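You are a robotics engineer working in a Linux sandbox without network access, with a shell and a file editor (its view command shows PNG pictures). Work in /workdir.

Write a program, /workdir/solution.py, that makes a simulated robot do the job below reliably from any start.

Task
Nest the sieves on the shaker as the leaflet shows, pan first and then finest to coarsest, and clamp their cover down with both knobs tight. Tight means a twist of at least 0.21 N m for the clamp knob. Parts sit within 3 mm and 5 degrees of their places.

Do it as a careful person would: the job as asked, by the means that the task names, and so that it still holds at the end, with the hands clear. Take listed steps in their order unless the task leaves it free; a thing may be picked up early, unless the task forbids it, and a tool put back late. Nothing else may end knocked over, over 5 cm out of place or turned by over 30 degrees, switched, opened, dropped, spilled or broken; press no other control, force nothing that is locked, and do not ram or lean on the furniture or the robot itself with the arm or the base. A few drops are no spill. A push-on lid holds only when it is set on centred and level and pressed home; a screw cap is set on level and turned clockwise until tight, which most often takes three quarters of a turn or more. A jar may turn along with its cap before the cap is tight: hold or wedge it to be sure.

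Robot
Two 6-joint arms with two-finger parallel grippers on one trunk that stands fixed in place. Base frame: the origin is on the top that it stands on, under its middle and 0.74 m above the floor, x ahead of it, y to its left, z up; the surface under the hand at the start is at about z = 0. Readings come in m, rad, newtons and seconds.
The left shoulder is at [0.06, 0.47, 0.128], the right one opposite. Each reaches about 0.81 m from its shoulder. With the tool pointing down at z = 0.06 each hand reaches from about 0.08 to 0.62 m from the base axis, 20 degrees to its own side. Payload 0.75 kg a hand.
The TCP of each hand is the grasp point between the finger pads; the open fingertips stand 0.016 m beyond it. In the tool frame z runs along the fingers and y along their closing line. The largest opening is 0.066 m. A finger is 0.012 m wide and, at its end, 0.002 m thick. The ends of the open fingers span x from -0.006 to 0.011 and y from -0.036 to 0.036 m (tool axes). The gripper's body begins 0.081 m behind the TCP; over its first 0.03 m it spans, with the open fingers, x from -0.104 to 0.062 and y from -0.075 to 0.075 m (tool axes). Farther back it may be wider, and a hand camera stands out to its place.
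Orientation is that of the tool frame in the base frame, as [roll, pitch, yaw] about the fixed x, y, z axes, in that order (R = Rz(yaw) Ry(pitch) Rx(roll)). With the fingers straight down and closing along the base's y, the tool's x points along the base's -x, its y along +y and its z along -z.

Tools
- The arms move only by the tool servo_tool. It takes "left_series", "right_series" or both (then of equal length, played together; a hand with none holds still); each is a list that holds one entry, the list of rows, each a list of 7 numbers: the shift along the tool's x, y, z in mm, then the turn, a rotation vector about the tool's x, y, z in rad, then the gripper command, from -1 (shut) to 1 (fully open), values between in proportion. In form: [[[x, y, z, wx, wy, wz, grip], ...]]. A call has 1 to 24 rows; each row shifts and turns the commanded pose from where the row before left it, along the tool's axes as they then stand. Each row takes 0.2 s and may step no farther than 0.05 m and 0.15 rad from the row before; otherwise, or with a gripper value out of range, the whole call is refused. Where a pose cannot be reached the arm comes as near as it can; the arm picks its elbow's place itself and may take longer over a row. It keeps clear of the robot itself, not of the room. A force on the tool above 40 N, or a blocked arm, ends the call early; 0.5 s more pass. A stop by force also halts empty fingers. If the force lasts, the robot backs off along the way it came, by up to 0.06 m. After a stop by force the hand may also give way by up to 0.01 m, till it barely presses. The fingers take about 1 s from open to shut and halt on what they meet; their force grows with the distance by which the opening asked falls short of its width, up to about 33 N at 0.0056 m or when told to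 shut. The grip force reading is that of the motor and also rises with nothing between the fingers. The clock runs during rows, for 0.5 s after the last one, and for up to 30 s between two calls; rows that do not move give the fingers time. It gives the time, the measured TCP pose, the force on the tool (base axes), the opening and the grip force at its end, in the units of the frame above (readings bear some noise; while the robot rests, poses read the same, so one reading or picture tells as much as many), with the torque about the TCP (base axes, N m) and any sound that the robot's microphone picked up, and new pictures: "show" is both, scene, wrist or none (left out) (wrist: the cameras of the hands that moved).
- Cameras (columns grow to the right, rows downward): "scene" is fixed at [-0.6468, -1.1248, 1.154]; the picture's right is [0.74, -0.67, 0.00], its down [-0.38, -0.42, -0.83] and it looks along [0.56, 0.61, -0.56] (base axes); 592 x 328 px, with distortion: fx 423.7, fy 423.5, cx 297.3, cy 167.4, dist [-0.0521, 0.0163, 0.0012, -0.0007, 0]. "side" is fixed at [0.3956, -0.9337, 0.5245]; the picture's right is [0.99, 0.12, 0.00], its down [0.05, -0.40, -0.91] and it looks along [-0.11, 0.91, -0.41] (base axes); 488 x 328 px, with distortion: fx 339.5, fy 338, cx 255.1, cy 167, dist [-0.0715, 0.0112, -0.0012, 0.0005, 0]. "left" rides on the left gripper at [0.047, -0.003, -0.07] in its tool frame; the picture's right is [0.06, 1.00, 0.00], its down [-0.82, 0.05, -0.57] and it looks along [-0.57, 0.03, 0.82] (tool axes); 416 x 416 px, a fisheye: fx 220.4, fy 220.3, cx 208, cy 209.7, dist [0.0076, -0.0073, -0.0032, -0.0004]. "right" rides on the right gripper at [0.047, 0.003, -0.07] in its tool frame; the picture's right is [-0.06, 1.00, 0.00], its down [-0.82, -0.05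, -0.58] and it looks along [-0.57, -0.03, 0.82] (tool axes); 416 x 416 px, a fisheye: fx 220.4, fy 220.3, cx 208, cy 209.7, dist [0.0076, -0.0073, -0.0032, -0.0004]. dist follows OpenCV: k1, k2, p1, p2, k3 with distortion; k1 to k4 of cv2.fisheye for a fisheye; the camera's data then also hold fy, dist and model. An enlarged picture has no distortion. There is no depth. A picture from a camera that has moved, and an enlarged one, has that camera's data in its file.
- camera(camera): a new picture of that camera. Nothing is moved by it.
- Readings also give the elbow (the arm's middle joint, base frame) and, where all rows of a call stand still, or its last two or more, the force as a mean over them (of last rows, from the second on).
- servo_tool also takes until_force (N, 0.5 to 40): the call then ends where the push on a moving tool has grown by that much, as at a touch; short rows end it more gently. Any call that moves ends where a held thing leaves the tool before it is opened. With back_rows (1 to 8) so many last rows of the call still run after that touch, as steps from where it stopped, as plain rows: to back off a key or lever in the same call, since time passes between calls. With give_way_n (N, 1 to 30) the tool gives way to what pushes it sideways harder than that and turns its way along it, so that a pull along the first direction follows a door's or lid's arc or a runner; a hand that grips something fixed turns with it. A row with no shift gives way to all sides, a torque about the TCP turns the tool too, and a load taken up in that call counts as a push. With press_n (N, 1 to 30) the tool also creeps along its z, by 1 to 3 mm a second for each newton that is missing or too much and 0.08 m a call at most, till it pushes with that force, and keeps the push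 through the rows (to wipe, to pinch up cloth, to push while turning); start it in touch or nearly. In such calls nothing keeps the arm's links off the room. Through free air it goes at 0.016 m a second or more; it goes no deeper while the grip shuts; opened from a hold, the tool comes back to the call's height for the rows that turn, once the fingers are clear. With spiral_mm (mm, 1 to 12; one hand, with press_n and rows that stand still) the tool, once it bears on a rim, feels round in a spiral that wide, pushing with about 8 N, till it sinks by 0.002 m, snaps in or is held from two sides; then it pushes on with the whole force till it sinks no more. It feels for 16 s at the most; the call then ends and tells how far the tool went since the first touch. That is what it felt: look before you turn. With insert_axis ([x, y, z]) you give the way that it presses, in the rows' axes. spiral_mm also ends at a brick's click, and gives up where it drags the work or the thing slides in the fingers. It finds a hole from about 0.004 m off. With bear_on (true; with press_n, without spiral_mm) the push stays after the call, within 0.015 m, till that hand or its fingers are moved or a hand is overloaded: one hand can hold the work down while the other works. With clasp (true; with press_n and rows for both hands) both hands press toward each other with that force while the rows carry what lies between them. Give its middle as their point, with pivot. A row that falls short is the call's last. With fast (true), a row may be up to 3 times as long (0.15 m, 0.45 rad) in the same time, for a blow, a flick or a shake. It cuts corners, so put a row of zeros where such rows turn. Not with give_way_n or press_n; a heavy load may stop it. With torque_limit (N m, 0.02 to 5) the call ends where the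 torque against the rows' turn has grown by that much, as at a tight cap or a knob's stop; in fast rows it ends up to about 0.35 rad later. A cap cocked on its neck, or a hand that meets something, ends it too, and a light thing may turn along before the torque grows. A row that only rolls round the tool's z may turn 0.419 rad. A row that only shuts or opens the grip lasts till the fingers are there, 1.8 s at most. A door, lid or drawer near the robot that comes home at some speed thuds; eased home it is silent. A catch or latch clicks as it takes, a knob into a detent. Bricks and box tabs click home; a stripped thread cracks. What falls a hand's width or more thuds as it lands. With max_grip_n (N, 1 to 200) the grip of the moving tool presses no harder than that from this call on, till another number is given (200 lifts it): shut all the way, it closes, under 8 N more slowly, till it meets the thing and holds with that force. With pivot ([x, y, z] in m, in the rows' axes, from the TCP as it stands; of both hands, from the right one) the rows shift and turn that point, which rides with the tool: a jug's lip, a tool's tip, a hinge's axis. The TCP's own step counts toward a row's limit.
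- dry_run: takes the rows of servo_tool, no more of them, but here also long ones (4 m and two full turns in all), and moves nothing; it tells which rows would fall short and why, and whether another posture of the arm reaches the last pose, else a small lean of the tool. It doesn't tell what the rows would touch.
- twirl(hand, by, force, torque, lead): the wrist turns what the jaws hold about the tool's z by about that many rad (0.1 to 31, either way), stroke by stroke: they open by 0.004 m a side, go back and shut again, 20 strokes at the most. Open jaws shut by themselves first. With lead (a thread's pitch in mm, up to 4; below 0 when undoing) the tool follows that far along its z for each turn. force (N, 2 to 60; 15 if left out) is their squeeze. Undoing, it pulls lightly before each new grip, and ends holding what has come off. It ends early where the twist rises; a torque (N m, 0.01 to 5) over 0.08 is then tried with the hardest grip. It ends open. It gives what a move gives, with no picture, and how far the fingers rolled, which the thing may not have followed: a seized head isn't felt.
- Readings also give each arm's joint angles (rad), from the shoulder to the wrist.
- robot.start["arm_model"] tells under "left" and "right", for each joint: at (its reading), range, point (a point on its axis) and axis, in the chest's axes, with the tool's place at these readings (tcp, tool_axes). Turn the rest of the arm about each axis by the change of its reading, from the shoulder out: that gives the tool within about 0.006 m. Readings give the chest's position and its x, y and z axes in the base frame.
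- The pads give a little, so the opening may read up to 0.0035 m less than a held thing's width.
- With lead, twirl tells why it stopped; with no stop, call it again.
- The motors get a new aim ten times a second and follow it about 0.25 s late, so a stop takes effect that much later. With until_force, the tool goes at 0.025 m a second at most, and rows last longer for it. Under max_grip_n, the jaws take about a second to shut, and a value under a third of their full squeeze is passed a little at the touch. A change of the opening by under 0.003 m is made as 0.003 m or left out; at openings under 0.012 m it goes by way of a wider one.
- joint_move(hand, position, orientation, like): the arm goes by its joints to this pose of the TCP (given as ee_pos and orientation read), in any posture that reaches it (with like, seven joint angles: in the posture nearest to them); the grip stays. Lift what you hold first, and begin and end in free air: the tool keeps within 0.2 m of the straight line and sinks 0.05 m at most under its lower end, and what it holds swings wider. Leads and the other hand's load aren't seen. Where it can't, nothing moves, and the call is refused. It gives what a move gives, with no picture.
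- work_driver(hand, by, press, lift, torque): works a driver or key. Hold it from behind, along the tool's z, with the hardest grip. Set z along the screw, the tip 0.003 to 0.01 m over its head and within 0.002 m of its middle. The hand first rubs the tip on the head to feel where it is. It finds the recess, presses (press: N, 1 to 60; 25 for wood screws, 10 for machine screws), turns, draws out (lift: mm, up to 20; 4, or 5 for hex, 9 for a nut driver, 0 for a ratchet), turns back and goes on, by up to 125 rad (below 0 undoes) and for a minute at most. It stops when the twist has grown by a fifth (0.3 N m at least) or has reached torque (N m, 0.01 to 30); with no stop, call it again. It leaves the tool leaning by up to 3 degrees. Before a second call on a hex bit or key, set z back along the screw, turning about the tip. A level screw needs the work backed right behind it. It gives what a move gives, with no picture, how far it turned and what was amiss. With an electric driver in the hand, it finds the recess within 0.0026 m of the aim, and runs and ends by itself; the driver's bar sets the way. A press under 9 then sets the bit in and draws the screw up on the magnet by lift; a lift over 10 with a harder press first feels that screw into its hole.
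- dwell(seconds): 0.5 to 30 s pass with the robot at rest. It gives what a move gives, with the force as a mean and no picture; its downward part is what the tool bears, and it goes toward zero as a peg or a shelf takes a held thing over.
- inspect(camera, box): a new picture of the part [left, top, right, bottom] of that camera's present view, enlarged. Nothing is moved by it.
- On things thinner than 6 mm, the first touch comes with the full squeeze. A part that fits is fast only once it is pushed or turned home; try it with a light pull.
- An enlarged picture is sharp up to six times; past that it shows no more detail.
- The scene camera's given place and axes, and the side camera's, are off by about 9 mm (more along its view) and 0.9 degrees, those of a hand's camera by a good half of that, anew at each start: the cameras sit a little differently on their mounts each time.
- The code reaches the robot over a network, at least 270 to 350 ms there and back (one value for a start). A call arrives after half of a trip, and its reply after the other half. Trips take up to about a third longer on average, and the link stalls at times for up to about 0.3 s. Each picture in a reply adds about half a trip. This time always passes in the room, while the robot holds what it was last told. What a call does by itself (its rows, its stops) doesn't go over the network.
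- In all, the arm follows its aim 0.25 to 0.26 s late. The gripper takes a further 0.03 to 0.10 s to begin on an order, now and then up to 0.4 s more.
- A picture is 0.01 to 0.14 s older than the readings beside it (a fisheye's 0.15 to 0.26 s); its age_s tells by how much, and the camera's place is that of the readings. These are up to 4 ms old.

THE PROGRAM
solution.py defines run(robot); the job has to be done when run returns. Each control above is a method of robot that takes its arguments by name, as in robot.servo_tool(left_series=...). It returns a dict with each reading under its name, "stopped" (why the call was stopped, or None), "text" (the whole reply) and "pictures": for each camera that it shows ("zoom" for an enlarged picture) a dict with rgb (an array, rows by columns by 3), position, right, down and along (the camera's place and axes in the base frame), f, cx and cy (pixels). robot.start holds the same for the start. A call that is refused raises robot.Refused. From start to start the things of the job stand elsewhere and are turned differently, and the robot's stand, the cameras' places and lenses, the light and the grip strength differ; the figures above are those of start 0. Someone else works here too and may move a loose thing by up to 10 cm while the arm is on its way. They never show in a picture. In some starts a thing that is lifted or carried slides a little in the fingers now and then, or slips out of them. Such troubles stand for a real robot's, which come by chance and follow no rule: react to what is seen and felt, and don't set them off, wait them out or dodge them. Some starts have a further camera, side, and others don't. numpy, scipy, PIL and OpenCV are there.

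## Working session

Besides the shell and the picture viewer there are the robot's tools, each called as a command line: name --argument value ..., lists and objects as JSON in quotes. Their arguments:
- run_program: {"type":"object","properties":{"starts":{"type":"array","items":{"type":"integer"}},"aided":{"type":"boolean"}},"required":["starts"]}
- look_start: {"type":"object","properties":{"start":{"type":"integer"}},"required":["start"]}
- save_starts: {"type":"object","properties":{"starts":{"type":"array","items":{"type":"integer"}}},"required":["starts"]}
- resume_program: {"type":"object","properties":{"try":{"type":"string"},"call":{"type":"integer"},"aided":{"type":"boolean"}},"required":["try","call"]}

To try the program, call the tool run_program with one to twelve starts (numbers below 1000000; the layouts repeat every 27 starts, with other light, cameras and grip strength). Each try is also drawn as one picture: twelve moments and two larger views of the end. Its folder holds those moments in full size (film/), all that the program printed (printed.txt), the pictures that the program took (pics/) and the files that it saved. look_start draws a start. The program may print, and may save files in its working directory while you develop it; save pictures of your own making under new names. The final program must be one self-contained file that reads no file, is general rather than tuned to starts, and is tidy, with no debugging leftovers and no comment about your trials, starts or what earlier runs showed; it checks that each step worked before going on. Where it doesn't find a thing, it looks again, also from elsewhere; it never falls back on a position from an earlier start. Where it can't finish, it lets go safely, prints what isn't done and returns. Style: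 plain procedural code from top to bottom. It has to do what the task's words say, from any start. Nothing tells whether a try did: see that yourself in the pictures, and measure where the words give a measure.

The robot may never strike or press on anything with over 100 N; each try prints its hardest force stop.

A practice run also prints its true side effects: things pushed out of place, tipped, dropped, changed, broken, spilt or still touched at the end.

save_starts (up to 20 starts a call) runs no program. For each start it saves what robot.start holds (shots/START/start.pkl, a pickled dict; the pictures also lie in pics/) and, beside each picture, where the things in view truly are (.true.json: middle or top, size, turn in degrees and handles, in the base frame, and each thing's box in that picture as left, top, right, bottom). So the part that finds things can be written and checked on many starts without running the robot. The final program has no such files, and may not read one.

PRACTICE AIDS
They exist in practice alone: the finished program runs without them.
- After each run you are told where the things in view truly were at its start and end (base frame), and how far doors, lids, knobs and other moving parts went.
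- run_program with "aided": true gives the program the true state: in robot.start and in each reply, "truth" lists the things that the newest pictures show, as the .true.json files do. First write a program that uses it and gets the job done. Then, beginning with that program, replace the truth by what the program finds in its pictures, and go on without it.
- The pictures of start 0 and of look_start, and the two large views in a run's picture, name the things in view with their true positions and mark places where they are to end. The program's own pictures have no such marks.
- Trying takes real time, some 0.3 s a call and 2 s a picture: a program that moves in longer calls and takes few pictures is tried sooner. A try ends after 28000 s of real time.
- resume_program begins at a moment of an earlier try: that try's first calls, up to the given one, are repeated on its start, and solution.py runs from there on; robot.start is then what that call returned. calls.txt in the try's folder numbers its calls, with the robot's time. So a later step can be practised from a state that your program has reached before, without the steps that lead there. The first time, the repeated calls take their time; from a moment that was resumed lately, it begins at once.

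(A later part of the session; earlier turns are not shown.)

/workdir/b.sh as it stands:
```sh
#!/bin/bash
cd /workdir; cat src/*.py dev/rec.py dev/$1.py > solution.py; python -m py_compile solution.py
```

```bash
cd /workdir && cat src/h_job.py
```

```text
# ---------------------------------------------------------------- the nest

NEST = ("pan",) + SIEVES + ("cover",)
# The height of each part's bottom above the table when it is in place.
LEVEL = dict(zip(NEST, 0.0655 + 0.022 * np.arange(7) + [0, 0, 0, 0, 0, 0, 0.004]), bar=0.2105)


def look_back(cell, hand, name):
    """Measure a thing that the hand has just let go of."""
    set_opening(cell, hand, OPEN)
    view = snapshot(cell, hand)
    seen = refit([view], cell.errors, cell.things[name], UNSURE)
    log("   placed", name, ((seen["p"] - cell.things["shaker"]["p"]) * 1e3).round(1), "lean %.1f" % np.degrees(lean(seen)), round(seen["match"], 2), seen["count"])
    keep(cell, [view], [seen])
    if seen["match"] < SEEN:
        forget(cell, name)
        raise Trouble(f"the {name} is not where it was set")
    cell.things[name] = seen
    return seen


def seat_in_nest(cell, hand, goal):
    """Lower a part into the one below, aimed by what the same picture shows of both."""
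    name = cell.arm[hand].load["name"]
    below = cell.things[(("shaker",) + NEST)[NEST.index(name)]]
    middle, R = carry(cell, hand, goal, 0.028)
    for attempt in range(5):
        view = hidden_by(measure_load(cell, hand), cell.errors, load_pose(cell, hand))
        seen = refit([view], cell.errors, below, np.array([0.002, 0.002, 0.001, 1e-4, 1e-4, 1e-4]), 5)
        shift = (seen["p"] - below["p"]) * (seen["match"] > 0.35)
        p = np.append((below["p"] + shift)[:2], middle[2] + shift[2])
        p[:2] += (middle - below["p"])[:2].clip(-0.0004, 0.0004) + cell.random.normal(size=2) * 0.0006 * min(attempt, 2)
        log("   below", (shift * 1e3).round(1), round(seen["match"], 2), seen["count"], "aim", ((p - middle) * 1e3).round(1))
        lower_to(cell, hand, p + 0.0125 * UP, R, 0.005, 0.0009)
        log("   above", ((load_pose(cell, hand)["p"] - p) * 1e3).round(1))
        lower_to(cell, hand, p - 0.001 * UP, R, 0.003)
        measure_load(cell, hand)
        log("   down", ((load_pose(cell, hand)["p"] - p) * 1e3).round(1), "lean %.1f" % np.degrees(lean(load_pose(cell, hand))), cell.arm[hand].force)
        if load_pose(cell, hand)["p"][2] < p[2] + (0.0025 if name == "cover" else 0.0035):
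            release(cell, hand)
            seen = look_back(cell, hand, name)
            if lean(seen) < 0.045 and seen["p"][2] < p[2] + 0.0035:
                seen.update(p=np.append(seen["p"][:2], middle[2]), R=goal[1])
                return True
            return False
        rise(cell, hand, 0.022)
    raise Trouble(f"the {name} does not go into the nest")


# ---------------------------------------------------------------- the clamp

def feel_down(cell, hand):
    """Press the load down and feel round in a spiral till it drops over the rod."""
    arm = cell.arm[hand]
    down = forward(hand, arm.aim)[1].T @ -UP
    send(cell, hand, [arm.aim] * 5, press_n=8, spiral_mm=5, insert_axis=down.tolist())
    arm.lost = True
    log("   spiral", [(k, v) for k, v in cell.robot.last.items() if "touch" in k], cell.robot.last["stopped"])


def bar_ends(cell, hand):
    bar = load_pose(cell, hand)
    return bar["p"][2] + np.array([1, -1]) * ROD_APART * bar["R"][2, 0]


def seat_bar(cell, hand, goal):
    """Thread the bar over both rods and down onto the cover."""
    p, R = carry(cell, hand, goal, ROD_TOP + 0.01 - goal[0][2])
    top = np.append(p[:2], ROD_TOP)
    for twist in (0, 0.008, -0.008, 0.016, -0.016):
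        measure_load(cell, hand)
        lower_to(cell, hand, top + 0.004 * UP, rz(twist) @ R, 0.003, 0.001, lean=0.015)
        log("   above", ((load_pose(cell, hand)["p"] - top) * 1e3).round(1), bar_ends(cell, hand))
        feel_down(cell, hand)
        measure_load(cell, hand)
        log("   down", ((load_pose(cell, hand)["p"] - p) * 1e3).round(1), bar_ends(cell, hand))
        if bar_ends(cell, hand).max() < ROD_TOP - 0.008:
            if bar_ends(cell, hand).mean() > p[2] + 0.004:
                lower_to(cell, hand, np.append(load_pose(cell, hand)["p"][:2], p[2]), rz(twist) @ R, 0.003)
            release(cell, hand)
            seen = look_back(cell, hand, "bar")
            return lean(seen) < 0.05 and seen["p"][2] < p[2] + 0.004
        lower_to(cell, hand, np.append(load_pose(cell, hand)["p"][:2], ROD_TOP + 0.01), R, 0.003)
    raise Trouble("the bar does not go over the rods")


THREAD_START, PITCH = 0.2295, 0.00125


def seat_knob(cell, hand, goal):
    """Slide a knob over its rod, down to where the thread begins."""
    name = cell.arm[hand].load["name"]
    p, R = carry(cell, hand, goal, ROD_TOP + 0.012 - THREAD_START)
    for _ in range(3):
        view = hidden_by(measure_load(cell, hand), cell.errors, load_pose(cell, hand))
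        shift = bar_shift(cell, view, p)
        top = np.append((p + shift)[:2], ROD_TOP + shift[2])
        lower_to(cell, hand, top + 0.004 * UP, R, 0.003, 0.0009, lean=0.02)
        log("   above", ((load_pose(cell, hand)["p"] - top) * 1e3).round(1))
        lower_to(cell, hand, top - 0.012 * UP, R, 0.003)
        log("   down", ((load_pose(cell, hand)["p"] - top) * 1e3).round(1))
        if load_pose(cell, hand)["p"][2] > top[2] - 0.006:
            lower_to(cell, hand, top + 0.003 * UP, R, 0.003)
            feel_down(cell, hand)
        measure_load(cell, hand)
        knob = load_pose(cell, hand)
        log("   on", ((knob["p"] - top) * 1e3).round(1), "lean %.1f" % np.degrees(lean(knob)))
        if knob["p"][2] < top[2] - 0.007 and np.linalg.norm((knob["p"] - top)[:2]) < 0.006:
            release(cell, hand)
            cell.things[name].update(p=np.append(p[:2], knob["p"][2] - shift[2]), R=goal[1])
            return True
        rise(cell, hand, top[2] + 0.012 - knob["p"][2])
    raise Trouble("the knob does not go over its rod")


def bar_shift(cell, view, point):
    """By how much a view shows a point that is fixed to the bar off its known place."""
    bar = cell.things["bar"]
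    seen = refit([view], cell.errors, bar, np.array([0.002, 0.002, 0.002, 0.01, 0.01, 0.005]), 6)
    shift = seen["p"] + seen["R"] @ bar["R"].T @ (point - bar["p"]) - point
    log("   bar", (shift * 1e3).round(1), round(seen["match"], 2), seen["count"])
    keep(cell, [view], [seen])
    return shift * (seen["match"] > 0.35)


def wrench(cell, name):
    """How to turn a knob on its rod: the hand, its tilt, and the headings at which a stroke begins and ends."""
    yaws, best = np.radians(np.arange(0, 360, 5)), (0,)
    for hand in HANDS:
        for tilt in TILTS[TILTS > 0.3]:
            R = leaning(yaws, tilt + 0 * yaws)
            point = np.append(cell.things[name]["p"][:2], LEVEL["bar"] + 0.012) + GRIPS["knob"][0][0]
            merits = ease(cell, hand, name, point - R @ PAD, R, 0.012) * (1 - 0.8 * abs(tilt - 0.55))
            for steps in (9, 18, 27):
                worst = np.min([np.roll(merits, k) for k in range(steps + 1)], 0)
                merit = worst.max() * steps ** 0.8
                if merit > best[0]:
                    best = merit, hand, tilt, yaws[worst.argmax()], yaws[worst.argmax()] - yaws[steps]
    if best[0] <= 0:
        raise Trouble("the knob is out of reach")
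    log("wrench", name, best[:2], np.degrees(best[2:]), "call", cell.robot.n)
    return SimpleNamespace(name=name, **dict(zip(("hand", "tilt", "start", "end"), best[1:])))


def arc(cell, way, a, b, sink=0.0):
    """The true joint angles that swing the hand round its knob from one heading to another."""
    R = leaning(np.linspace(a, b, 30), np.full(30, way.tilt))
    point = cell.things[way.name]["p"] + GRIPS["knob"][0][0] - np.linspace(0, sink, 30)[:, None] * UP
    return inverse(way.hand, point - R @ PAD, R)


def measure_gap(cell, way):
    """Measure where the knob between the open fingers is. Gives its height above the bar."""
    view, knob = snapshot(cell, way.hand), cell.things[way.name]
    views = [unmasked(view), unmasked(close_up(cell, view, knob["p"] + 0.012 * UP, 0.026))]
    seen = refit(views, cell.errors, knob, np.array([0.002, 0.002, 0.003, 0.004, 0.004, 1e-4]))
    keep(cell, views[1:], [seen])
    if seen["match"] < SEEN:
        raise Trouble("the knob is not seen on its rod")
    knob["p"] = seen["p"]
    top = np.append(seen["p"][:2], cell.things["bar"]["p"][2] + 0.012)
    gap = (seen["p"] - top - bar_shift(cell, hidden_by(view, cell.errors, seen), top))[2]
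    log("   gap %.2f" % (gap * 1e3), ((seen["p"] - cell.things["shaker"]["p"]) * 1e3).round(1), round(seen["match"], 2))
    return gap


def reach_knob(cell, way):
    """Put the open fingers round a knob, ready for a stroke."""
    hand, arm = way.hand, cell.arm[way.hand]
    p, R = forward(hand, arc(cell, way, way.start, way.start)[0])
    arm.opening = OPEN
    travel(cell, hand, inverse(hand, p + 0.022 * UP, R))
    line(cell, hand, p, R, 0.006)


def swing_back(cell, way, yaw):
    """Open the fingers and swing them back to the start of a stroke."""
    cell.arm[way.hand].opening = GRIPS["knob"][1]
    follow(cell, way.hand, [arc(cell, way, yaw, way.start)], 0.036)


def twist(cell, way):
    """The torque about the knob's axis against tightening, as the hand reads it."""
    arm = cell.arm[way.hand]
    return (arm.torque + np.cross(tool(cell, way.hand)[0] - cell.things[way.name]["p"], arm.force))[2]


def present_yaw(cell, way):
    return way.start + wrap(heading(tool(cell, way.hand)[1][:, 2]) - way.start + 1) - 1


def run_down(cell, way, leave):
    """Spin a knob down till this gap is left under it, or it bears on the bar."""
    hand, arm, stroke = way.hand, cell.arm[way.hand], way.start - way.end
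    drop, gap = PITCH * stroke / (2 * np.pi), measure_gap(cell, way)
    for _ in range(14):
        count = min(int((gap - leave) / drop + 0.5), int(0.003 / drop))
        if count <= 0:
            return
        swing_back(cell, way, way.start)
        for _ in range(count):
            arm.opening = 0
            free = follow(cell, hand, [arc(cell, way, way.start, way.end, 0.002)], 0.036, torque_limit=0.3)
            log("      stroke", free, "%.2f" % twist(cell, way), arm.width, truth_of(cell))
            if not free:
                set_opening(cell, hand, GRIPS["knob"][1])
            swing_back(cell, way, present_yaw(cell, way))
            if not free:
                break
            cell.things[way.name]["p"] = cell.things[way.name]["p"] - drop * UP
        gap = measure_gap(cell, way)
        if not free and gap < 0.001:
            return
    raise Trouble("the knob does not run down its thread")


TIGHT = 0.32


def tighten(cell, way):
    """Turn a knob in small steps till the twist shows it tight. Gives how far it went."""
    hand, arm, went, step = way.hand, cell.arm[way.hand], 0.0, np.radians(7.5)
    follow(cell, hand, [arc(cell, way, way.start, way.start - 3 * step)], 0.036)
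    swing_back(cell, way, way.start - 3 * step)
    for _ in range(10):
        idle, arm.opening, seen = -twist(cell, way), 0, []
        for yaw in np.arange(way.start, way.end + step / 2, -step):
            follow(cell, hand, [arc(cell, way, yaw, yaw - step)], 0.02)
            went += step
            seen.append((round(float(twist(cell, way) - idle), 2), arm.width))
            if twist(cell, way) - idle > TIGHT:
                log("   tight", "idle %.2f" % idle, seen, truth_of(cell))
                set_opening(cell, hand, GRIPS["knob"][1])
                return went
        log("   loose", "idle %.2f" % idle, seen, truth_of(cell))
        swing_back(cell, way, way.end)
    raise Trouble("the knob does not get tight")


def clamp(cell):
    """Run both knobs down before either bears on the bar, then tighten them in turn till both hold."""
    ways = [wrench(cell, name) for name in KNOBS]
    for way, leave in zip(ways, (0.0008, -0.002)):
        reach_knob(cell, way)
        run_down(cell, way, leave)
        if leave < 0:
            tighten(cell, way)
        rise(cell, way.hand, 0.025)
    save(cell, "down")
    for way in ways * 3:
        reach_knob(cell, way)
        if measure_gap(cell, way) > 0.0025:
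            raise Trouble("a knob stands above the bar")
        went = tighten(cell, way)
        rise(cell, way.hand, 0.025)
        if went < 0.5:
            return
    raise Trouble("the knobs do not stay tight")


# ---------------------------------------------------------------- the job

def new_cell(robot):
    """All that is known about the robot and the things round it."""
    cell = SimpleNamespace(robot=robot, things={}, missing={}, tint={}, random=np.random.default_rng(0), shaken=False,
                           errors={hand: np.zeros(12) for hand in HANDS},
                           mount={hand: camera_mount(robot.start, hand) for hand in HANDS},
                           arm={hand: SimpleNamespace(opening=OPEN, sent=OPEN, load=None, lost=True, parked=True)
                                for hand in HANDS})
    note(cell, robot.start)
    return cell


def find_things(cell):
    study_shaker(cell, survey(cell))
    for name in list(cell.missing):
        look_for(cell, name)


def nest(cell, name):
    shaker = cell.things["shaker"]
    bring(cell, name, (shaker["p"] + LEVEL[name] * UP, shaker["R"]), seat_in_nest)


def lay_bar(cell):
    shaker = cell.things["shaker"]
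    goal = shaker["p"] + LEVEL["bar"] * UP, shaker["R"] @ rz(np.pi / 2)
    bring(cell, "bar", goal, seat_bar)
    cell.things["bar"].update(p=goal[0], R=goal[1])


def put_knob(cell, name):
    shaker = cell.things["shaker"]
    if not hasattr(cell, "rods"):
        ys = [cell.things[k]["p"][1] if k in cell.things else cell.missing[k][1] for k in KNOBS]
        cell.rods = dict(zip(KNOBS, (-1, 1) if ys[0] < ys[1] else (1, -1)))
    goal = shaker["p"] + shaker["R"] @ [0, cell.rods[name] * ROD_APART, THREAD_START], shaker["R"]
    bring(cell, name, goal, seat_knob)


STEPS = ([("find the parts", find_things, ())] + [(f"nest the {name}", nest, (name,)) for name in NEST]
         + [("lay the bar", lay_bar, ())] + [(f"put on {name}", put_knob, (name,)) for name in KNOBS]
         + [("tighten the knobs", clamp, ())])


def work(cell, first=0):
    for k, (title, step, arguments) in list(enumerate(STEPS))[first:]:
        try:
            step(cell, *arguments)
            save(cell, k)
        except (Trouble, cell.robot.Refused) as trouble:
            log("FAILED", title, trouble)
            print(f"Not done: {', '.join(s[0] for s in STEPS[k:])} ({trouble}).")
            recover(cell)
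            break
    else:
        print("The nest is clamped and both knobs are tight.")
    for hand in HANDS:
        park(cell, hand)
```

```bash
cd /workdir && ./b.sh full && (python -m pyflakes solution.py 2>&1 | head -20); python - <<'E'
import ast,builtins
src=open('solution.py').read()
t=ast.parse(src)
import symtable
st=symtable.symtable(src,'s','exec')
g={s.get_name() for s in st.get_symbols() if s.is_assigned() or s.is_imported() or s.is_namespace()}
def walk(tb):
    for s in tb.get_symbols():
        if s.is_global() and s.is_referenced() and s.get_name() not in g and not hasattr(builtins,s.get_name()): print('undefined',tb.get_name(),s.get_name())
    for c in tb.get_children(): walk(c)
walk(st)
E
nproc; free -g
```

```text
python3.13: No module named pyflakes
2
               total        used        free      shared  buff/cache   available
Mem:               3           0           3           0           0           3
Swap:              0           0           0
```

run_program --starts '[0,1,2,3]' --aided true

```text
start 0: the program ran to its end; ended at 1262 s after 718 calls; force stops 0; side effects: none; picture: runs/027_start0/film.png
truly, at the start (base frame, m): catch pan middle [0.436, -0.324, 0.015], turned 111.0 degrees; nesting sieve middle [0.24, 0.456, 0.015], turned 79.0 degrees; nesting sieve middle [0.224, -0.197, 0.015], turned 163.0 degrees; nesting sieve middle [0.428, 0.247, 0.015], turned -105.0 degrees; nesting sieve middle [0.233, -0.393, 0.015], turned 3.0 degrees; nesting sieve middle [0.201, 0.254, 0.015], turned -22.0 degrees; nest cover middle [0.467, 0.433, 0.015], turned -65.0 degrees; clamp bar middle [0.21, 0.064, 0.006], turned 113.0 degrees; clamp knob middle [0.635, -0.11, 0.011], turned -145.0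 degrees; clamp knob middle [0.39, -0.17, 0.011], turned 71.0 degrees
truly, at the end (base frame, m): catch pan middle [0.435, 0.041, 0.082], turned 150.0 degrees; nesting sieve middle [0.435, 0.041, 0.104], turned -45.0 degrees; nesting sieve middle [0.436, 0.04, 0.126], turned 71.0 degrees; nesting sieve middle [0.435, 0.04, 0.148], turned -65.0 degrees; nesting sieve middle [0.435, 0.04, 0.17], turned 101.0 degrees; nesting sieve middle [0.434, 0.04, 0.192], turned 48.0 degrees; nest cover middle [0.433, 0.04, 0.217], turned -156.0 degrees; clamp bar middle [0.436, 0.04, 0.217], turned 90.0 degrees; clamp knob middle [0.635, -0.11, 0.011], turned -145.0 degrees; clamp knob middle [0.39, -0.17, 0.011], turned 71.0 degrees; leaflet middle [0.679, 0.36, 0.133], turned -90.0 degrees
Not done: lay the bar, put on knob 1, put on knob 2, tighten the knobs (the bar was not found).

start 1: the program ran to its end; ended at 1362 s after 566 calls; force stops 0; side effects: none; picture: runs/027_start1/film.png
truly, at the start (base frame, m): catch pan middle [0.538, -0.196, 0.015], turned 24.0 degrees; nesting sieve middle [0.226, 0.438, 0.015], turned -58.0 degrees; nesting sieve middle [0.36, -0.209, 0.015], turned -122.0 degrees; nesting sieve middle [0.465, 0.276, 0.015], turned -84.0 degrees; nesting sieve middle [0.131, -0.25, 0.015], turned -34.0 degrees; nesting sieve middle [0.238, 0.255, 0.015], turned 72.0 degrees; nest cover middle [0.456, 0.422, 0.015], turned -53.0 degrees; clamp bar middle [0.21, 0.041, 0.006], turned 101.0 degrees; clamp knob middle [0.557, -0.092, 0.011], turned 23.0 degrees; clamp knob middle [0.172, -0.121, 0.011], turned -124.0 degrees; leaflet middle [0.664, 0.349, 0.133], turned -91.0 degrees
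truly, at the end (base frame, m): catch pan middle [0.436, 0.04, 0.082], turned -17.0 degrees; nesting sieve middle [0.436, 0.04, 0.104], turned -179.0 degrees; nesting sieve middle [0.437, 0.041, 0.126], turned -178.0 degrees; nesting sieve middle [0.438, 0.041, 0.148], turned -43.0 degrees; nesting sieve middle [0.438, 0.04, 0.17], turned -164.0 degrees; nesting sieve middle [0.437, 0.04, 0.192], turned 168.0 degrees; nest cover middle [0.436, 0.04, 0.216], turned -60.0 degrees; clamp bar middle [0.435, 0.041, 0.216], turned 90.0 degrees; clamp knob middle [0.435, 0.12, 0.233], turned -45.0 degrees; clamp knob middle [0.435, -0.04, 0.233], turned 157.0 degrees; leaflet middle [0.664, 0.349, 0.133], turned -91.0 degrees
The nest is clamped and both knobs are tight.

start 2: the program ran to its end; ended at 606 s after 313 calls; force stops 0; side effects: none; picture: runs/027_start2/film.png
truly, at the start (base frame, m): catch pan middle [0.424, -0.344, 0.015], turned 169.0 degrees; nesting sieve middle [0.215, 0.396, 0.015], turned -128.0 degrees; nesting sieve middle [0.243, -0.128, 0.015], turned -161.0 degrees; nesting sieve middle [0.422, 0.236, 0.015], turned 123.0 degrees; nesting sieve middle [0.133, -0.297, 0.015], turned 86.0 degrees; nesting sieve middle [0.162, 0.179, 0.015], turned 43.0 degrees; nest cover middle [0.412, 0.459, 0.015], turned -115.0 degrees; clamp bar middle [0.587, -0.004, 0.006], turned -101.0 degrees; clamp knob middle [0.166, -0.007, 0.011], turned -115.0 degrees; clamp knob middle [0.556, -0.169, 0.011], turned -59.0 degrees; leaflet middle [0.654, 0.342, 0.133], turned -84.0 degrees
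truly, at the end (base frame, m): catch pan middle [0.436, 0.04, 0.082], turned -133.0 degrees; nesting sieve middle [0.437, 0.04, 0.104], turned 121.0 degrees; nesting sieve middle [0.437, 0.039, 0.126], turned 126.0 degrees; nesting sieve middle [0.437, 0.04, 0.148], turned 165.0 degrees; nesting sieve middle [0.437, 0.04, 0.17], turned -46.0 degrees; nesting sieve middle [0.438, 0.041, 0.192], turned 132.0 degrees; nest cover middle [0.439, 0.041, 0.217], turned -117.0 degrees; clamp bar middle [0.587, -0.004, 0.006], turned -101.0 degrees; clamp knob middle [0.166, -0.007, 0.011], turned -115.0 degrees; clamp knob middle [0.556, -0.169, 0.011], turned -59.0 degrees; leaflet middle [0.654, 0.342, 0.133], turned -84.0 degrees
Not done: lay the bar, put on knob 1, put on knob 2, tighten the knobs (the bar is out of reach).

start 3: the program crashed; ended at 442 s after 222 calls; force stops 0; side effects: nest orange is still touched; picture: runs/027_start3/film.png
truly, at the start (base frame, m): catch pan middle [0.515, -0.152, 0.015], turned 122.0 degrees; nesting sieve middle [0.233, 0.548, 0.015], turned 47.0 degrees; nesting sieve middle [0.271, -0.132, 0.015], turned 60.0 degrees; nesting sieve middle [0.378, 0.278, 0.015], turned 23.0 degrees; nesting sieve middle [0.299, -0.393, 0.015], turned -6.0 degrees; nesting sieve middle [0.203, 0.226, 0.015], turned -89.0 degrees; nest cover middle [0.426, 0.416, 0.015], turned 93.0 degrees; clamp bar middle [0.184, 0.082, 0.006], turned 144.0 degrees; clamp knob middle [0.406, -0.163, 0.011], turned -38.0 degrees; clamp knob middle [0.137, -0.149, 0.011], turned -132.0 degrees
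truly, at the end (base frame, m): catch pan middle [0.435, 0.089, 0.082], turned 48.0 degrees; nesting sieve middle [0.435, 0.088, 0.104], turned -85.0 degrees; nesting sieve middle [0.435, 0.089, 0.126], turned 163.0 degrees; nesting sieve middle [0.434, 0.09, 0.148], turned 71.0 degrees; nesting sieve middle [0.305, -0.112, 0.113], turned 27.0 degrees; nesting sieve middle [0.203, 0.226, 0.015], turned -89.0 degrees; nest cover middle [0.426, 0.416, 0.015], turned 93.0 degrees; clamp bar middle [0.184, 0.082, 0.006], turned 144.0 degrees; clamp knob middle [0.406, -0.163, 0.011], turned -38.0 degrees; clamp knob middle [0.137, -0.149, 0.011], turned -132.0 degrees; leaflet middle [0.654, 0.447, 0.133], turned -92.0 degrees
Not done: nest the orange, nest the red, nest the cover, lay the bar, put on knob 1, put on knob 2, tighten the knobs (no free path).
Traceback (most recent call last):
  File "solution.py", line 1501, in work
    step(cell, *arguments)
    ~~~~^^^^^^^^^^^^^^^^^^
  File "solution.py", line 1474, in nest
    bring(cell, name, (shaker["p"] + LEVEL[name] * UP, shaker["R"]), seat_in_nest)
    ~~~~~^^^^^^^^^^^^^^^^^^^^^^^^^^^^^^^^^^^^^^^^^^^^^^^^^^^^^^^^^^^^^^^^^^^^^^^^^
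  File "solution.py", line 1190, in bring
    raise Trouble(reason)
<run_path>.Trouble: no free path

During handling of the above exception, another exception occurred:

Traceback (most recent call last):
  File "solution.py", line 1580, in run
    work(new_cell(Rec(robot)))
    ~~~~^^^^^^^^^^^^^^^^^^^^^^
  File "solution.py", line 1506, in work
    recover(cell)
    ~~~~~~~^^^^^^
  File "solution.py", line 1164, in recover
    set_down(cell, hand, spots[np.argmax(merits)])
    ~~~~~~~~^^^^^^^^^^^^^^^^^^^^^^^^^^^^^^^^^^^^^^
  File "solution.py", line 1139, in set_down
    p, R = carry(cell, hand, spot, 0.04)
           ~~~~~^^^^^^^^^^^^^^^^^^^^^^^^
  File "solution.py", line 1114, in carry
    follow(cell, hand, level_route(cell, hand, p[best] + height * UP, R[best]), 0.02)
                       ~~~~~~~~~~~^^^^^^^^^^^^^^^^^^^^^^^^^^^^^^^^^^^^^^^^^^^^
  File "solution.py", line 652, in level_route
    return route(ends, samples, lambda s: inverse(hand, s[:, :3], rz(s[:, 3] / 0.1 - turn) @ R),
  File "solution.py", line 628, in route
    raise Trouble("no free path")
<run_path>.Trouble: no free path
```

```bash
cd /workdir; grep -v "^      k" runs/027_start1/log.txt | cut -c1-260
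```

```text
survey bar [0.2123 0.0391] 0.85 0.77
survey blue [0.2315 0.4361] 0.19 0.59
survey green [ 0.3605 -0.2119] 0.32 0.78
survey yellow [0.47   0.2722] 0.36 0.71
survey orange [ 0.1307 -0.2512] 0.34 0.83
survey red [0.242  0.2537] 0.29 0.85
survey cover [0.4628 0.4197] 0.48 0.68
survey pan [ 0.5381 -0.2007] 0.64 0.65
survey knob 1 [ 0.1737 -0.1218] 0.9 0.85
survey knob 2 [ 0.5582 -0.0962] 0.84 0.67
SAVED 0 call 84 clock None
pan right merit 0.0270 tilt 40.0 stop None call 84
   hover pan [ 0.3 -0.4 -1.9] 0.79 112
   load [-0.8 -0.7  0.3] turn [ 0.3 -0.7  0. ] 0.65 44 width 0.0026
   load [-0.5  0.9 -0.4] turn [0.3 0.3 0. ] 0.74 44 width 0.0026
   below [-0.7 -0.5 -0.5] 0.64 70 aim [-0.7 -0.5 -0.5]
   above [ 0.5  0.3 11.2]
   load [1.9 0.1 0.1] turn [ 0.4 -1.2  0. ] 0.58 43 width 0.0026
   down [1.6 0.2 1. ] lean 1.9 [1.4 1.  5.6]
   placed pan [-0.6 -0.7 65.5] lean 0.2 0.8 95
SAVED 1 call 112 clock None
blue left merit 0.0256 tilt 40.0 stop None call 112
   hover blue [0.6 0.9 0.9] 0.78 154
   load [ 0.2 -1.6  1.3] turn [0.1 0.  0. ] 0.76 86 width 0.0032
   load [ 0.5  1.7 -1.2] turn [-0.2  0.4  0.4] 0.73 93 width 0.0032
   below [-0.5  0.6  1.1] 0.81 37 aim [-0.7  0.2  1.1]
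   above [ 0.6  0.1 11.4]
   load [-0.3  0.8  0.6] turn [ 0.8 -0.2  0. ] 0.72 92 width 0.0032
   down [0.1 0.3 1.4] lean 0.5 [0.  0.1 6.1]
   placed blue [ 0.3  0.4 89.1] lean 0.7 0.75 170
SAVED 2 call 145 clock None
green right merit 0.0258 tilt 40.0 stop None call 145
   hover green [ 0.1 -0.1 -0.9] 0.84 169
   load [ 0.  -1.7  0. ] turn [-0.6 -0.5  0. ] 0.68 64 width 0.0029
   load [-1.6  0.4  0.6] turn [-0.2 -0.7  0. ] 0.74 84 width 0.0026
   below [ 0.2 -0.4 -0.4] 0.76 67 aim [ 0.2 -0.4 -0.4]
   above [ 0.1 -0.6 11.1]
   load [-0.3 -0.2  0.5] turn [-0.4 -0.1 -0. ] 0.7 84 width 0.0026
   down [1.3 0.7 1.5] lean 0.5 [4.2 7.6 5.3]
   placed green [  2.5   0.4 109.4] lean 0.3 0.83 163
SAVED 3 call 172 clock None
yellow left merit 0.0339 tilt 30.0 stop None call 172
   hover yellow [0.1 1.2 1.4] 0.88 157
   load [-0.8  2.4 -0.6] turn [-0.4  1.1  0.6] 0.82 88 width 0.0023
   load [ 0.3 -0.7 -0.7] turn [-0.   0.4 -0. ] 0.84 90 width 0.0023
   below [-0.9  0.6  0.4] 0.83 55 aim [1.2 0.6 0.4]
   above [ 0.2  0.3 12.1]
   load [-0.1  0.7  0.6] turn [ 0.8 -0.1  0. ] 0.82 90 width 0.0023
   down [ 1.5 -0.4  2. ] lean 0.8 [ 0.5 -3.4  8. ]
   placed yellow [  2.7  -0.1 133.4] lean 0.1 0.82 157
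SAVED 4 call 201 clock None
orange right merit 0.0220 tilt 40.0 stop None call 201
   hover orange [ 0.4 -0.5  0.1] 0.83 163
   load [ 1.   0.2 -0.3] turn [-0.1  0.  -0. ] 0.77 88 width 0.0038
   load [-0.4  1.8 -0.4] turn [0. 0. 0.] 0.72 85 width 0.0038
   below [ 1.2 -0.3 -0.3] 0.76 64 aim [ 3.5 -0.3 -0.3]
   above [-0.4  0.1 11.3]
   load [ 0.1 -0.3  0.4] turn [-0.8 -0.2  0.1] 0.71 84 width 0.0038
   down [0.1 1.6 1.1] lean 0.6 [ 4.8 11.8  7.4]
   placed orange [  3.9   1.7 153.5] lean 0.0 0.79 161
SAVED 5 call 227 clock None
red left merit 0.0364 tilt 25.0 stop None call 227
   hover red [-0.8 -1.   0.2] 0.09 146
TROUBLE the red is not where it was call 232
   look_for red [ 0.1759  0.2484 -0.    ] 0.38 0.79
red left merit 0.0362 tilt 25.0 stop None call 242
   hover red [0.7 0.2 0.3] 0.83 145
   load [-1.6 -1.8  0. ] turn [-0.5 -0.  -0. ] 0.8 98 width 0.0026
   load [ 1.2  0.  -0.6] turn [ 0.1  0.5 -0. ] 0.86 96 width 0.0026
   below [-0.5 -0.1  1. ] 0.75 54 aim [3.  1.2 1. ]
   above [ 0.7 -0.  13.3]
   load [0.1 1.  0.7] turn [ 0.4 -0.8 -0. ] 0.84 93 width 0.0023
   down [ 1.  -1.1  1.7] lean 0.8 [ 2.6 -2.3  7.1]
   placed red [  3.2   0.3 177.5] lean 0.3 0.8 146
SAVED 6 call 269 clock None
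cover left merit 0.0350 tilt 30.0 stop None call 269
   hover cover [-0.2  0.5  2.1] 0.77 86
   load [2.5 1.3 0.4] turn [1.6 1.2 3.5] 0.65 40 width 0.0168
   load [-0.2 -0.1 -0.5] turn [-2.1 -1.1  2.6] 0.73 41 width 0.0168
   below [ 0.7 -0.9  0.3] 0.75 37 aim [ 3.5 -0.9  0.3]
   above [-0.  -0.2 11.5]
   load [-0.4  0.6 -0.3] turn [-0.9 -0.1  3.5] 0.7 40 width 0.0168
   down [-0.2  1.3  0.7] lean 1.3 [  9.3 -11.4   5.3]
   placed cover [  2.8   0.2 203.1] lean 0.2 0.76 86
SAVED 7 call 294 clock None
bar right merit 0.0131 tilt 45.0 stop None call 294
   hover bar [ 0.1 -0.1 -1.3] 0.91 127
   load [0.5 0.4 0.3] turn [0.1 1.1 0.3] 0.81 137 width 0.0354
   load [-0.4  0.3 -0.1] turn [0.1 0.  0.3] 0.78 147 width 0.0354
   above [0.5 0.6 3.5] [0.2438 0.2431]
   spiral [('the right tool went since the first touch', [-0.0009, 0.0019, -0.0012])] None
   load [ 1.1 -4.8 -0.3] turn [-3.   0.3 -0.8] 0.6 123 width 0.0357
   down [ 1.8 -2.9  0.1] [0.2123 0.209 ]
   placed bar [ -0.4   0.3 209.4] lean 2.7 0.7 119
SAVED 8 call 321 clock None
knob 1 right merit 0.0285 tilt 30.0 stop None call 321
   hover knob 1 [ 0.1 -0.5 -0.2] 0.71 30
   load [ 0.9  1.1 -0.2] turn [0.5 0.5 0.4] 0.8 126 width 0.0267
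   load [ 0.7  2.7 -1.8] turn [ 1.6 -1.6  0.6] 0.73 126 width 0.0267
   bar [-0.6  0.4 -2.1] 0.71 75
   above [-0.3 -0.6  4.3]
   down [ 1.9  1.4 -0.2]
   spiral [('the right tool went since the first touch', [-0.0002, -0.0002, -0.0012])] None
   load [-0.4 -0.2  1.6] turn [ 0.9 -0.3  3.4] 0.77 120 width 0.0267
   on [  1.9   1.2 -10. ] lean 1.9
SAVED 9 call 347 clock 705.1
knob 2 right merit 0.0147 tilt 45.0 stop [0.2072 0.0045 0.    ] call 347
   hover knob 2 [ 0.1 -0.1 -2.4] 0.8 61
   load [-1.4 -0.3  1.2] turn [0.8 0.7 2.4] 0.78 130 width 0.0281
   load [ 0.2 -0.  -0.3] turn [ 0.2 -0.1  0. ] 0.82 130 width 0.0281
knob 2 left merit 0.0297 tilt 30.0 stop None call 369
   hover knob 2 [ 0.7  0.9 -0.1] 0.73 30
   load [-1.5 -1.4 -0.5] turn [-0.1 -0.1 -0.8] 0.8 124 width 0.0281
   load [1.8 0.  0.1] turn [0.1 0.1 3.3] 0.83 126 width 0.0281
   bar [-1.3  1.   1.8] 0.75 129
   above [-0.4 -0.   5.3]
   down [  0.1  -0.8 -10.5]
   load [ 0.4  0.6 -0.3] turn [ 0.5 -0.8  0.5] 0.8 126 width 0.0281
   on [  0.5  -0.2 -10.8] lean 0.7
SAVED 10 call 396 clock 795.8
wrench knob 1 (np.float64(0.1595089558394869), 'right') [40. 95.  5.] call 396
wrench knob 2 (np.float64(0.22775472633409752), 'left') [  35.   25. -110.] call 396
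   bar [-0.1 -0.9 -0.2] 0.61 79
   gap 7.00 [ -0.4 -80.6 229.3] 0.75
      stroke True 0.24 0.0267 [(' bar', 217, 89.0, 0), ('knob', 241, 147.0, 0), ('knob', 240, 73.0, 0)]
      stroke True 0.19 0.0267 [(' bar', 217, 89.0, 0), ('knob', 241, 147.0, 0), ('knob', 240, -17.0, 0)]
      stroke True 0.18 0.0267 [(' bar', 217, 89.0, 0), ('knob', 241, 147.0, 0), ('knob', 240, -107.0, 0)]
      stroke True 0.22 0.0267 [(' bar', 217, 89.0, 0), ('knob', 241, 147.0, 0), ('knob', 240, 163.0, 0)]
      stroke True 0.17 0.0267 [(' bar', 217, 89.0, 0), ('knob', 241, 147.0, 0), ('knob', 239, 73.0, 0)]
      stroke True 0.20 0.0267 [(' bar', 217, 89.0, 0), ('knob', 241, 147.0, 0), ('knob', 239, -18.0, 0)]
      stroke True 0.23 0.0267 [(' bar', 217, 89.0, 0), ('knob', 241, 147.0, 0), ('knob', 239, -108.0, 0)]
      stroke True 0.18 0.0267 [(' bar', 217, 89.0, 0), ('knob', 241, 147.0, 0), ('knob', 238, 162.0, 0)]
      stroke True 0.12 0.0267 [(' bar', 217, 89.0, 0), ('knob', 241, 147.0, 0), ('knob', 238, 72.0, 0)]
   bar [-0.3 -0.9 -0.1] 0.67 79
   gap 4.01 [ -0.5 -80.5 226.4] 0.75
      stroke True 0.18 0.0267 [(' bar', 217, 89.0, 0), ('knob', 241, 147.0, 0), ('knob', 238, -17.0, 0)]
      stroke True 0.20 0.0267 [(' bar', 217, 89.0, 0), ('knob', 241, 147.0, 0), ('knob', 237, -107.0, 0)]
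      stroke True 0.14 0.0267 [(' bar', 217, 89.0, 0), ('knob', 241, 147.0, 0), ('knob', 237, 163.0, 0)]
      stroke True 0.17 0.0267 [(' bar', 217, 89.0, 0), ('knob', 241, 147.0, 0), ('knob', 237, 73.0, 0)]
      stroke True 0.17 0.0267 [(' bar', 217, 89.0, 0), ('knob', 241, 147.0, 0), ('knob', 236, -17.0, 0)]
      stroke True 0.22 0.0267 [(' bar', 217, 89.0, 0), ('knob', 241, 147.0, 0), ('knob', 236, -107.0, 0)]
      stroke True 0.16 0.0267 [(' bar', 217, 89.0, 0), ('knob', 241, 147.0, 0), ('knob', 236, 163.0, 0)]
      stroke True 0.21 0.0267 [(' bar', 217, 89.0, 0), ('knob', 241, 147.0, 0), ('knob', 235, 73.0, 0)]
      stroke True 0.19 0.0267 [(' bar', 217, 89.0, 0), ('knob', 241, 147.0, 0), ('knob', 235, -17.0, 0)]
   bar [-0.3 -0.2 -0.5] 0.64 80
   gap 1.68 [ -0.5 -80.5 223.7] 0.73
      stroke True 0.24 0.0267 [(' bar', 217, 89.0, 0), ('knob', 241, 147.0, 0), ('knob', 235, -107.0, 0)]
      stroke True 0.16 0.0267 [(' bar', 217, 89.0, 0), ('knob', 241, 147.0, 0), ('knob', 235, 163.0, 0)]
      stroke True 0.18 0.0267 [(' bar', 217, 89.0, 0), ('knob', 241, 147.0, 0), ('knob', 234, 73.0, 0)]
   bar [-0.4  1.3 -1.3] 0.65 80
   gap 1.48 [ -0.3 -80.5 222.6] 0.69
      stroke True 0.18 0.0267 [(' bar', 217, 89.0, 0), ('knob', 241, 147.0, 0), ('knob', 234, -17.0, 0)]
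      stroke True 0.19 0.0267 [(' bar', 217, 89.0, 0), ('knob', 241, 147.0, 0), ('knob', 234, -107.0, 0)]
   bar [-0.1  0.1 -0.6] 0.65 80
   gap 0.07 [ -0.3 -80.4 222. ] 0.73
   bar [-1.4  1.1  2.3] 0.68 71
   gap 6.14 [ -0.7  80.6 230.9] 0.81
      stroke True 0.25 0.027 [(' bar', 217, 89.0, 0), ('knob', 240, 5.0, 0), ('knob', 234, -108.0, 0)]
      stroke True 0.13 0.0267 [(' bar', 217, 89.0, 0), ('knob', 240, -131.0, 0), ('knob', 234, -108.0, 0)]
      stroke True 0.17 0.0267 [(' bar', 217, 89.0, 0), ('knob', 239, 94.0, 0), ('knob', 234, -108.0, 0)]
      stroke True 0.20 0.0267 [(' bar', 217, 89.0, 0), ('knob', 239, -42.0, 0), ('knob', 234, -108.0, 0)]
      stroke True 0.20 0.0267 [(' bar', 217, 89.0, 0), ('knob', 238, -177.0, 0), ('knob', 234, -108.0, 0)]
      stroke True 0.14 0.0267 [(' bar', 217, 89.0, 0), ('knob', 238, 48.0, 0), ('knob', 234, -108.0, 0)]
   bar [-1.4  1.4  2.3] 0.67 72
   gap 3.28 [ -0.6  80.9 228.1] 0.77
      stroke True 0.14 0.0267 [(' bar', 217, 89.0, 0), ('knob', 237, -87.0, 0), ('knob', 234, -108.0, 0)]
      stroke True 0.17 0.0267 [(' bar', 217, 89.0, 0), ('knob', 237, 138.0, 0), ('knob', 234, -108.0, 0)]
      stroke True 0.19 0.0267 [(' bar', 217, 89.0, 0), ('knob', 237, 3.0, 0), ('knob', 234, -108.0, 0)]
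      stroke True 0.16 0.0267 [(' bar', 217, 89.0, 0), ('knob', 236, -132.0, 0), ('knob', 234, -108.0, 0)]
      stroke True 0.21 0.0267 [(' bar', 217, 89.0, 0), ('knob', 236, 93.0, 0), ('knob', 234, -108.0, 0)]
      stroke True 0.20 0.0267 [(' bar', 217, 89.0, 0), ('knob', 235, -42.0, 0), ('knob', 234, -108.0, 0)]
   bar [-1.3  1.1  2.2] 0.68 72
   gap 0.52 [ -0.7  80.8 225.2] 0.79
      stroke True 0.22 0.0267 [(' bar', 217, 89.0, 0), ('knob', 235, -177.0, 0), ('knob', 234, -108.0, 0)]
      stroke True 0.15 0.0267 [(' bar', 217, 89.0, 0), ('knob', 234, 47.0, 0), ('knob', 234, -108.0, 0)]
      stroke True 0.19 0.0267 [(' bar', 217, 89.0, 0), ('knob', 234, -88.0, 0), ('knob', 234, -108.0, 0)]
      stroke True 0.23 0.0267 [(' bar', 217, 90.0, 0), ('knob', 233, 138.0, 0), ('knob', 234, -108.0, 0)]
      stroke True 0.54 0.027 [(' bar', 217, 90.0, 0), ('knob', 233, 4.0, 0), ('knob', 234, -108.0, 0)]
   bar [-1.8  1.3  1.1] 0.7 72
   gap -0.39 [ -0.7  80.8 223.2] 0.65
call 519 stopped: stopped in row 9 (left hand): the torque grew by the amount asked; the commanded pose is now the measured one
      stroke False -0.19 0.0273 [(' bar', 217, 90.0, 0), ('knob', 233, -45.0, 0), ('knob', 234, -107.0, 0)]
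   bar [-1.7  0.7  0.8] 0.68 70
   gap -0.37 [ -0.8  80.7 222.9] 0.67
   tight idle 0.18 [(0.78, 0.027)] [(' bar', 217, 90.0, 0), ('knob', 233, -45.0, 0), ('knob', 234, -107.0, 0)]
SAVED down call 530 clock 1291.2
   bar [-1.   0.5 -0.9] 0.7 74
   gap 0.46 [ -0.4 -80.3 222. ] 0.76
   loose idle 0.16 [(0.17, 0.027), (0.16, 0.027), (0.14, 0.0267), (0.19, 0.027), (0.14, 0.027), (0.18, 0.027), (0.16, 0.027), (0.19, 0.027), (0.21, 0.0267), (0.23, 0.0267), (0.29, 0.0267), (0.3, 0.0267)] [(' bar', 217, 90.0, 0), ('knob', 233, -45.0, 0), ('knob
   tight idle 0.16 [(0.36, 0.027)] [(' bar', 216, 90.0, 0), ('knob', 233, -45.0, 0), ('knob', 233, 157.0, 0)]
   bar [-2.2  1.1  1.3] 0.68 71
   gap -1.03 [ -0.8  80.9 222.7] 0.66
   tight idle 0.15 [(0.8, 0.027)] [(' bar', 216, 90.0, 0), ('knob', 233, -45.0, 0), ('knob', 233, 157.0, 0)]
SAVED 11 call 565 clock 1357.9
```

```bash
cd /workdir && sed -n '/SAVED 7/,$p' runs/027_start0/log.txt | cut -c1-260; echo; tail -22 runs/027_start2/log.txt | cut -c1-200; echo;  sed -n '/SAVED 4/,$p' runs/027_start3/log.txt | cut -c1-260
```

```text
SAVED 7 call 266 clock None
bar right merit 0.0093 tilt 45.0 stop None call 266
   hover bar [ 1.1  0.8 -2.5] 0.91 119
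      k 36 call 270 [('cover', [0.433, 0.04, 0.217], 0)] 
   load [ 0.6  0.6 -0.1] turn [-0.1  1.2  0.6] 0.8 120 width 0.0354
      k 37 call 279 [('p bar', [0.21, 0.063, 0.043], 1)] [1.8, 1.3, 0.6, 2.4, 0.7]
   load [0.  0.3 0. ] turn [0.1 0.4 0.2] 0.8 152 width 0.0354
      k 38 call 282 [('p bar', [0.436, 0.035, 0.252], 1)] 
   above [-0.3  0.7  2.4] [0.2423 0.2424]
   spiral [('the right tool went since the first touch', [0.0014, 0.0004, -0.002])] None
   load [26.4  1.5 -3.9] turn [-14.1  -4.2  -2.7] 0.61 106 width 0.0357
      k 39 call 287 [('p bar', [0.436, 0.04, 0.217], 1)] [1.2, 0.8]
   down [28.2  3.9 -3.6] [0.1938 0.2201]
   placed bar [ 26.3   4.5 205.4] lean 13.3 0.34 157
      k 40 call 293 [('p bar', [0.436, 0.04, 0.217], 0)] 
TROUBLE the bar is not where it was set call 293
   look_for bar [ 0.519 -0.309  0.   ] 0.39 0.0
      k 42 call 321 [('p bar', [0.436, 0.04, 0.217], 0)] 
   look_for bar [ 0.4913  0.2367 -0.    ] 0.08 0.12
      k 44 call 346 [('p bar', [0.436, 0.04, 0.217], 0)] 
TROUBLE the bar was not found call 346
   look_for bar [ 0.489 -0.306  0.   ] 0.39 0.0
      k 46 call 374 [('p bar', [0.436, 0.04, 0.217], 0)] 
   look_for bar [ 0.5238 -0.2346  0.    ] 0.08 0.07
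      k 48 call 399 [('p bar', [0.436, 0.04, 0.217], 0)] 
TROUBLE the bar was not found call 399
   look_for bar [ 0.516 -0.309  0.   ] 0.4 0.0
      k 50 call 426 [('p bar', [0.436, 0.04, 0.217], 0)] 
   look_for bar [ 0.4918  0.2375 -0.    ] 0.08 0.12
      k 52 call 451 [('p bar', [0.436, 0.04, 0.217], 0)] 
TROUBLE the bar was not found call 451
   look_for bar [ 0.492 -0.306  0.   ] 0.39 0.0
      k 54 call 478 [('p bar', [0.436, 0.04, 0.217], 0)] 
   look_for bar [ 0.5458 -0.143   0.    ] 0.08 0.12
      k 56 call 503 [('p bar', [0.436, 0.04, 0.217], 0)] 
TROUBLE the bar was not found call 503
   look_for bar [ 0.498 -0.297  0.   ] 0.38 0.0
      k 58 call 531 [('p bar', [0.436, 0.04, 0.217], 0)] 
   look_for bar [ 0.5178 -0.2512  0.    ] 0.08 0.07
      k 60 call 556 [('p bar', [0.436, 0.04, 0.217], 0)] 
TROUBLE the bar was not found call 556
   look_for bar [ 0.519 -0.306  0.   ] 0.39 0.0
      k 62 call 584 [('p bar', [0.436, 0.04, 0.217], 0)] 
   look_for bar [ 0.5227 -0.2344 -0.    ] 0.08 0.08
      k 64 call 609 [('p bar', [0.436, 0.04, 0.217], 0)] 
TROUBLE the bar was not found call 609
   look_for bar [ 0.516 -0.309  0.   ] 0.39 0.0
      k 66 call 636 [('p bar', [0.436, 0.04, 0.217], 0)] 
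   look_for bar [ 0.5084  0.2962 -0.    ] 0.08 0.1
      k 68 call 661 [('p bar', [0.436, 0.04, 0.217], 0)] 
TROUBLE the bar was not found call 661
   look_for bar [ 0.489 -0.309  0.   ] 0.39 0.0
      k 70 call 689 [('p bar', [0.436, 0.04, 0.217], 0)] 
   look_for bar [ 0.5214 -0.2132 -0.    ] 0.08 0.08
      k 72 call 714 [('p bar', [0.436, 0.04, 0.217], 0)] 
TROUBLE the bar was not found call 714
FAILED lay the bar the bar was not found

   load [-1.6 -1.8  0.1] turn [-0.3 -0.1  0.6] 0.63 38 width 0.0168
      k 35 call 271 [('cover', [0.412, 0.458, 0.054], 0)] [0.6, 1.1, 0.9]
   load [-0.   0.5 -0.2] turn [0.2 0.3 1.1] 0.71 36 width 0.0168
      k 36 call 275 [('cover', [0.435, 0.04, 0.242], 0)] 
   below [ 0.7 -0.4  0.5] 0.77 44 aim [1.8 1.  0.5]
   above [-2.  -0.9 12.7]
   load [-0.2  0.3 -0.5] turn [ 0.1  0.3 -0. ] 0.67 36 width 0.0168
      k 37 call 285 [('cover', [0.44, 0.04, 0.218], 1)] [1.0, 1.1, 1.5, 1.3, 1.3, 1.5]
   down [2.7 0.2 1.7] lean 0.3 [ 8.4 -9.9  5.3]
   placed cover [  3.1   1.6 202.4] lean 0.1 0.73 86
      k 38 call 290 [('cover', [0.439, 0.041, 0.217], 0)] 
SAVED 7 call 290 clock None
TROUBLE the bar is out of reach call 290
TROUBLE the bar is out of reach call 293
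TROUBLE the bar is out of reach call 296
TROUBLE the bar is out of reach call 299
TROUBLE the bar is out of reach call 302
TROUBLE the bar is out of reach call 304
TROUBLE the bar is out of reach call 306
TROUBLE the bar is out of reach call 308
TROUBLE the bar is out of reach call 310
FAILED lay the bar the bar is out of reach

SAVED 4 call 202 clock None
orange right merit 0.0152 tilt 50.0 stop None call 202
   hover orange [-0.1  0.5 -0.8] 0.78 170
      k 23 call 206 [('sieve', [0.434, 0.09, 0.148], 0)] 
   load [-2.6 -8.3  2. ] turn [-2.8  2.   2.3] 0.51 131 width 0.0032
      k 24 call 212 [('sieve', [0.297, -0.387, 0.057], 3)] [0.6, 0.5]
TROUBLE the right arm was stopped: None call 213
TROUBLE no free path call 214
TROUBLE no free path call 215
TROUBLE no free path call 216
TROUBLE no free path call 217
TROUBLE no free path call 218
TROUBLE no free path call 219
TROUBLE no free path call 220
TROUBLE no free path call 221
FAILED nest the orange no free path
```

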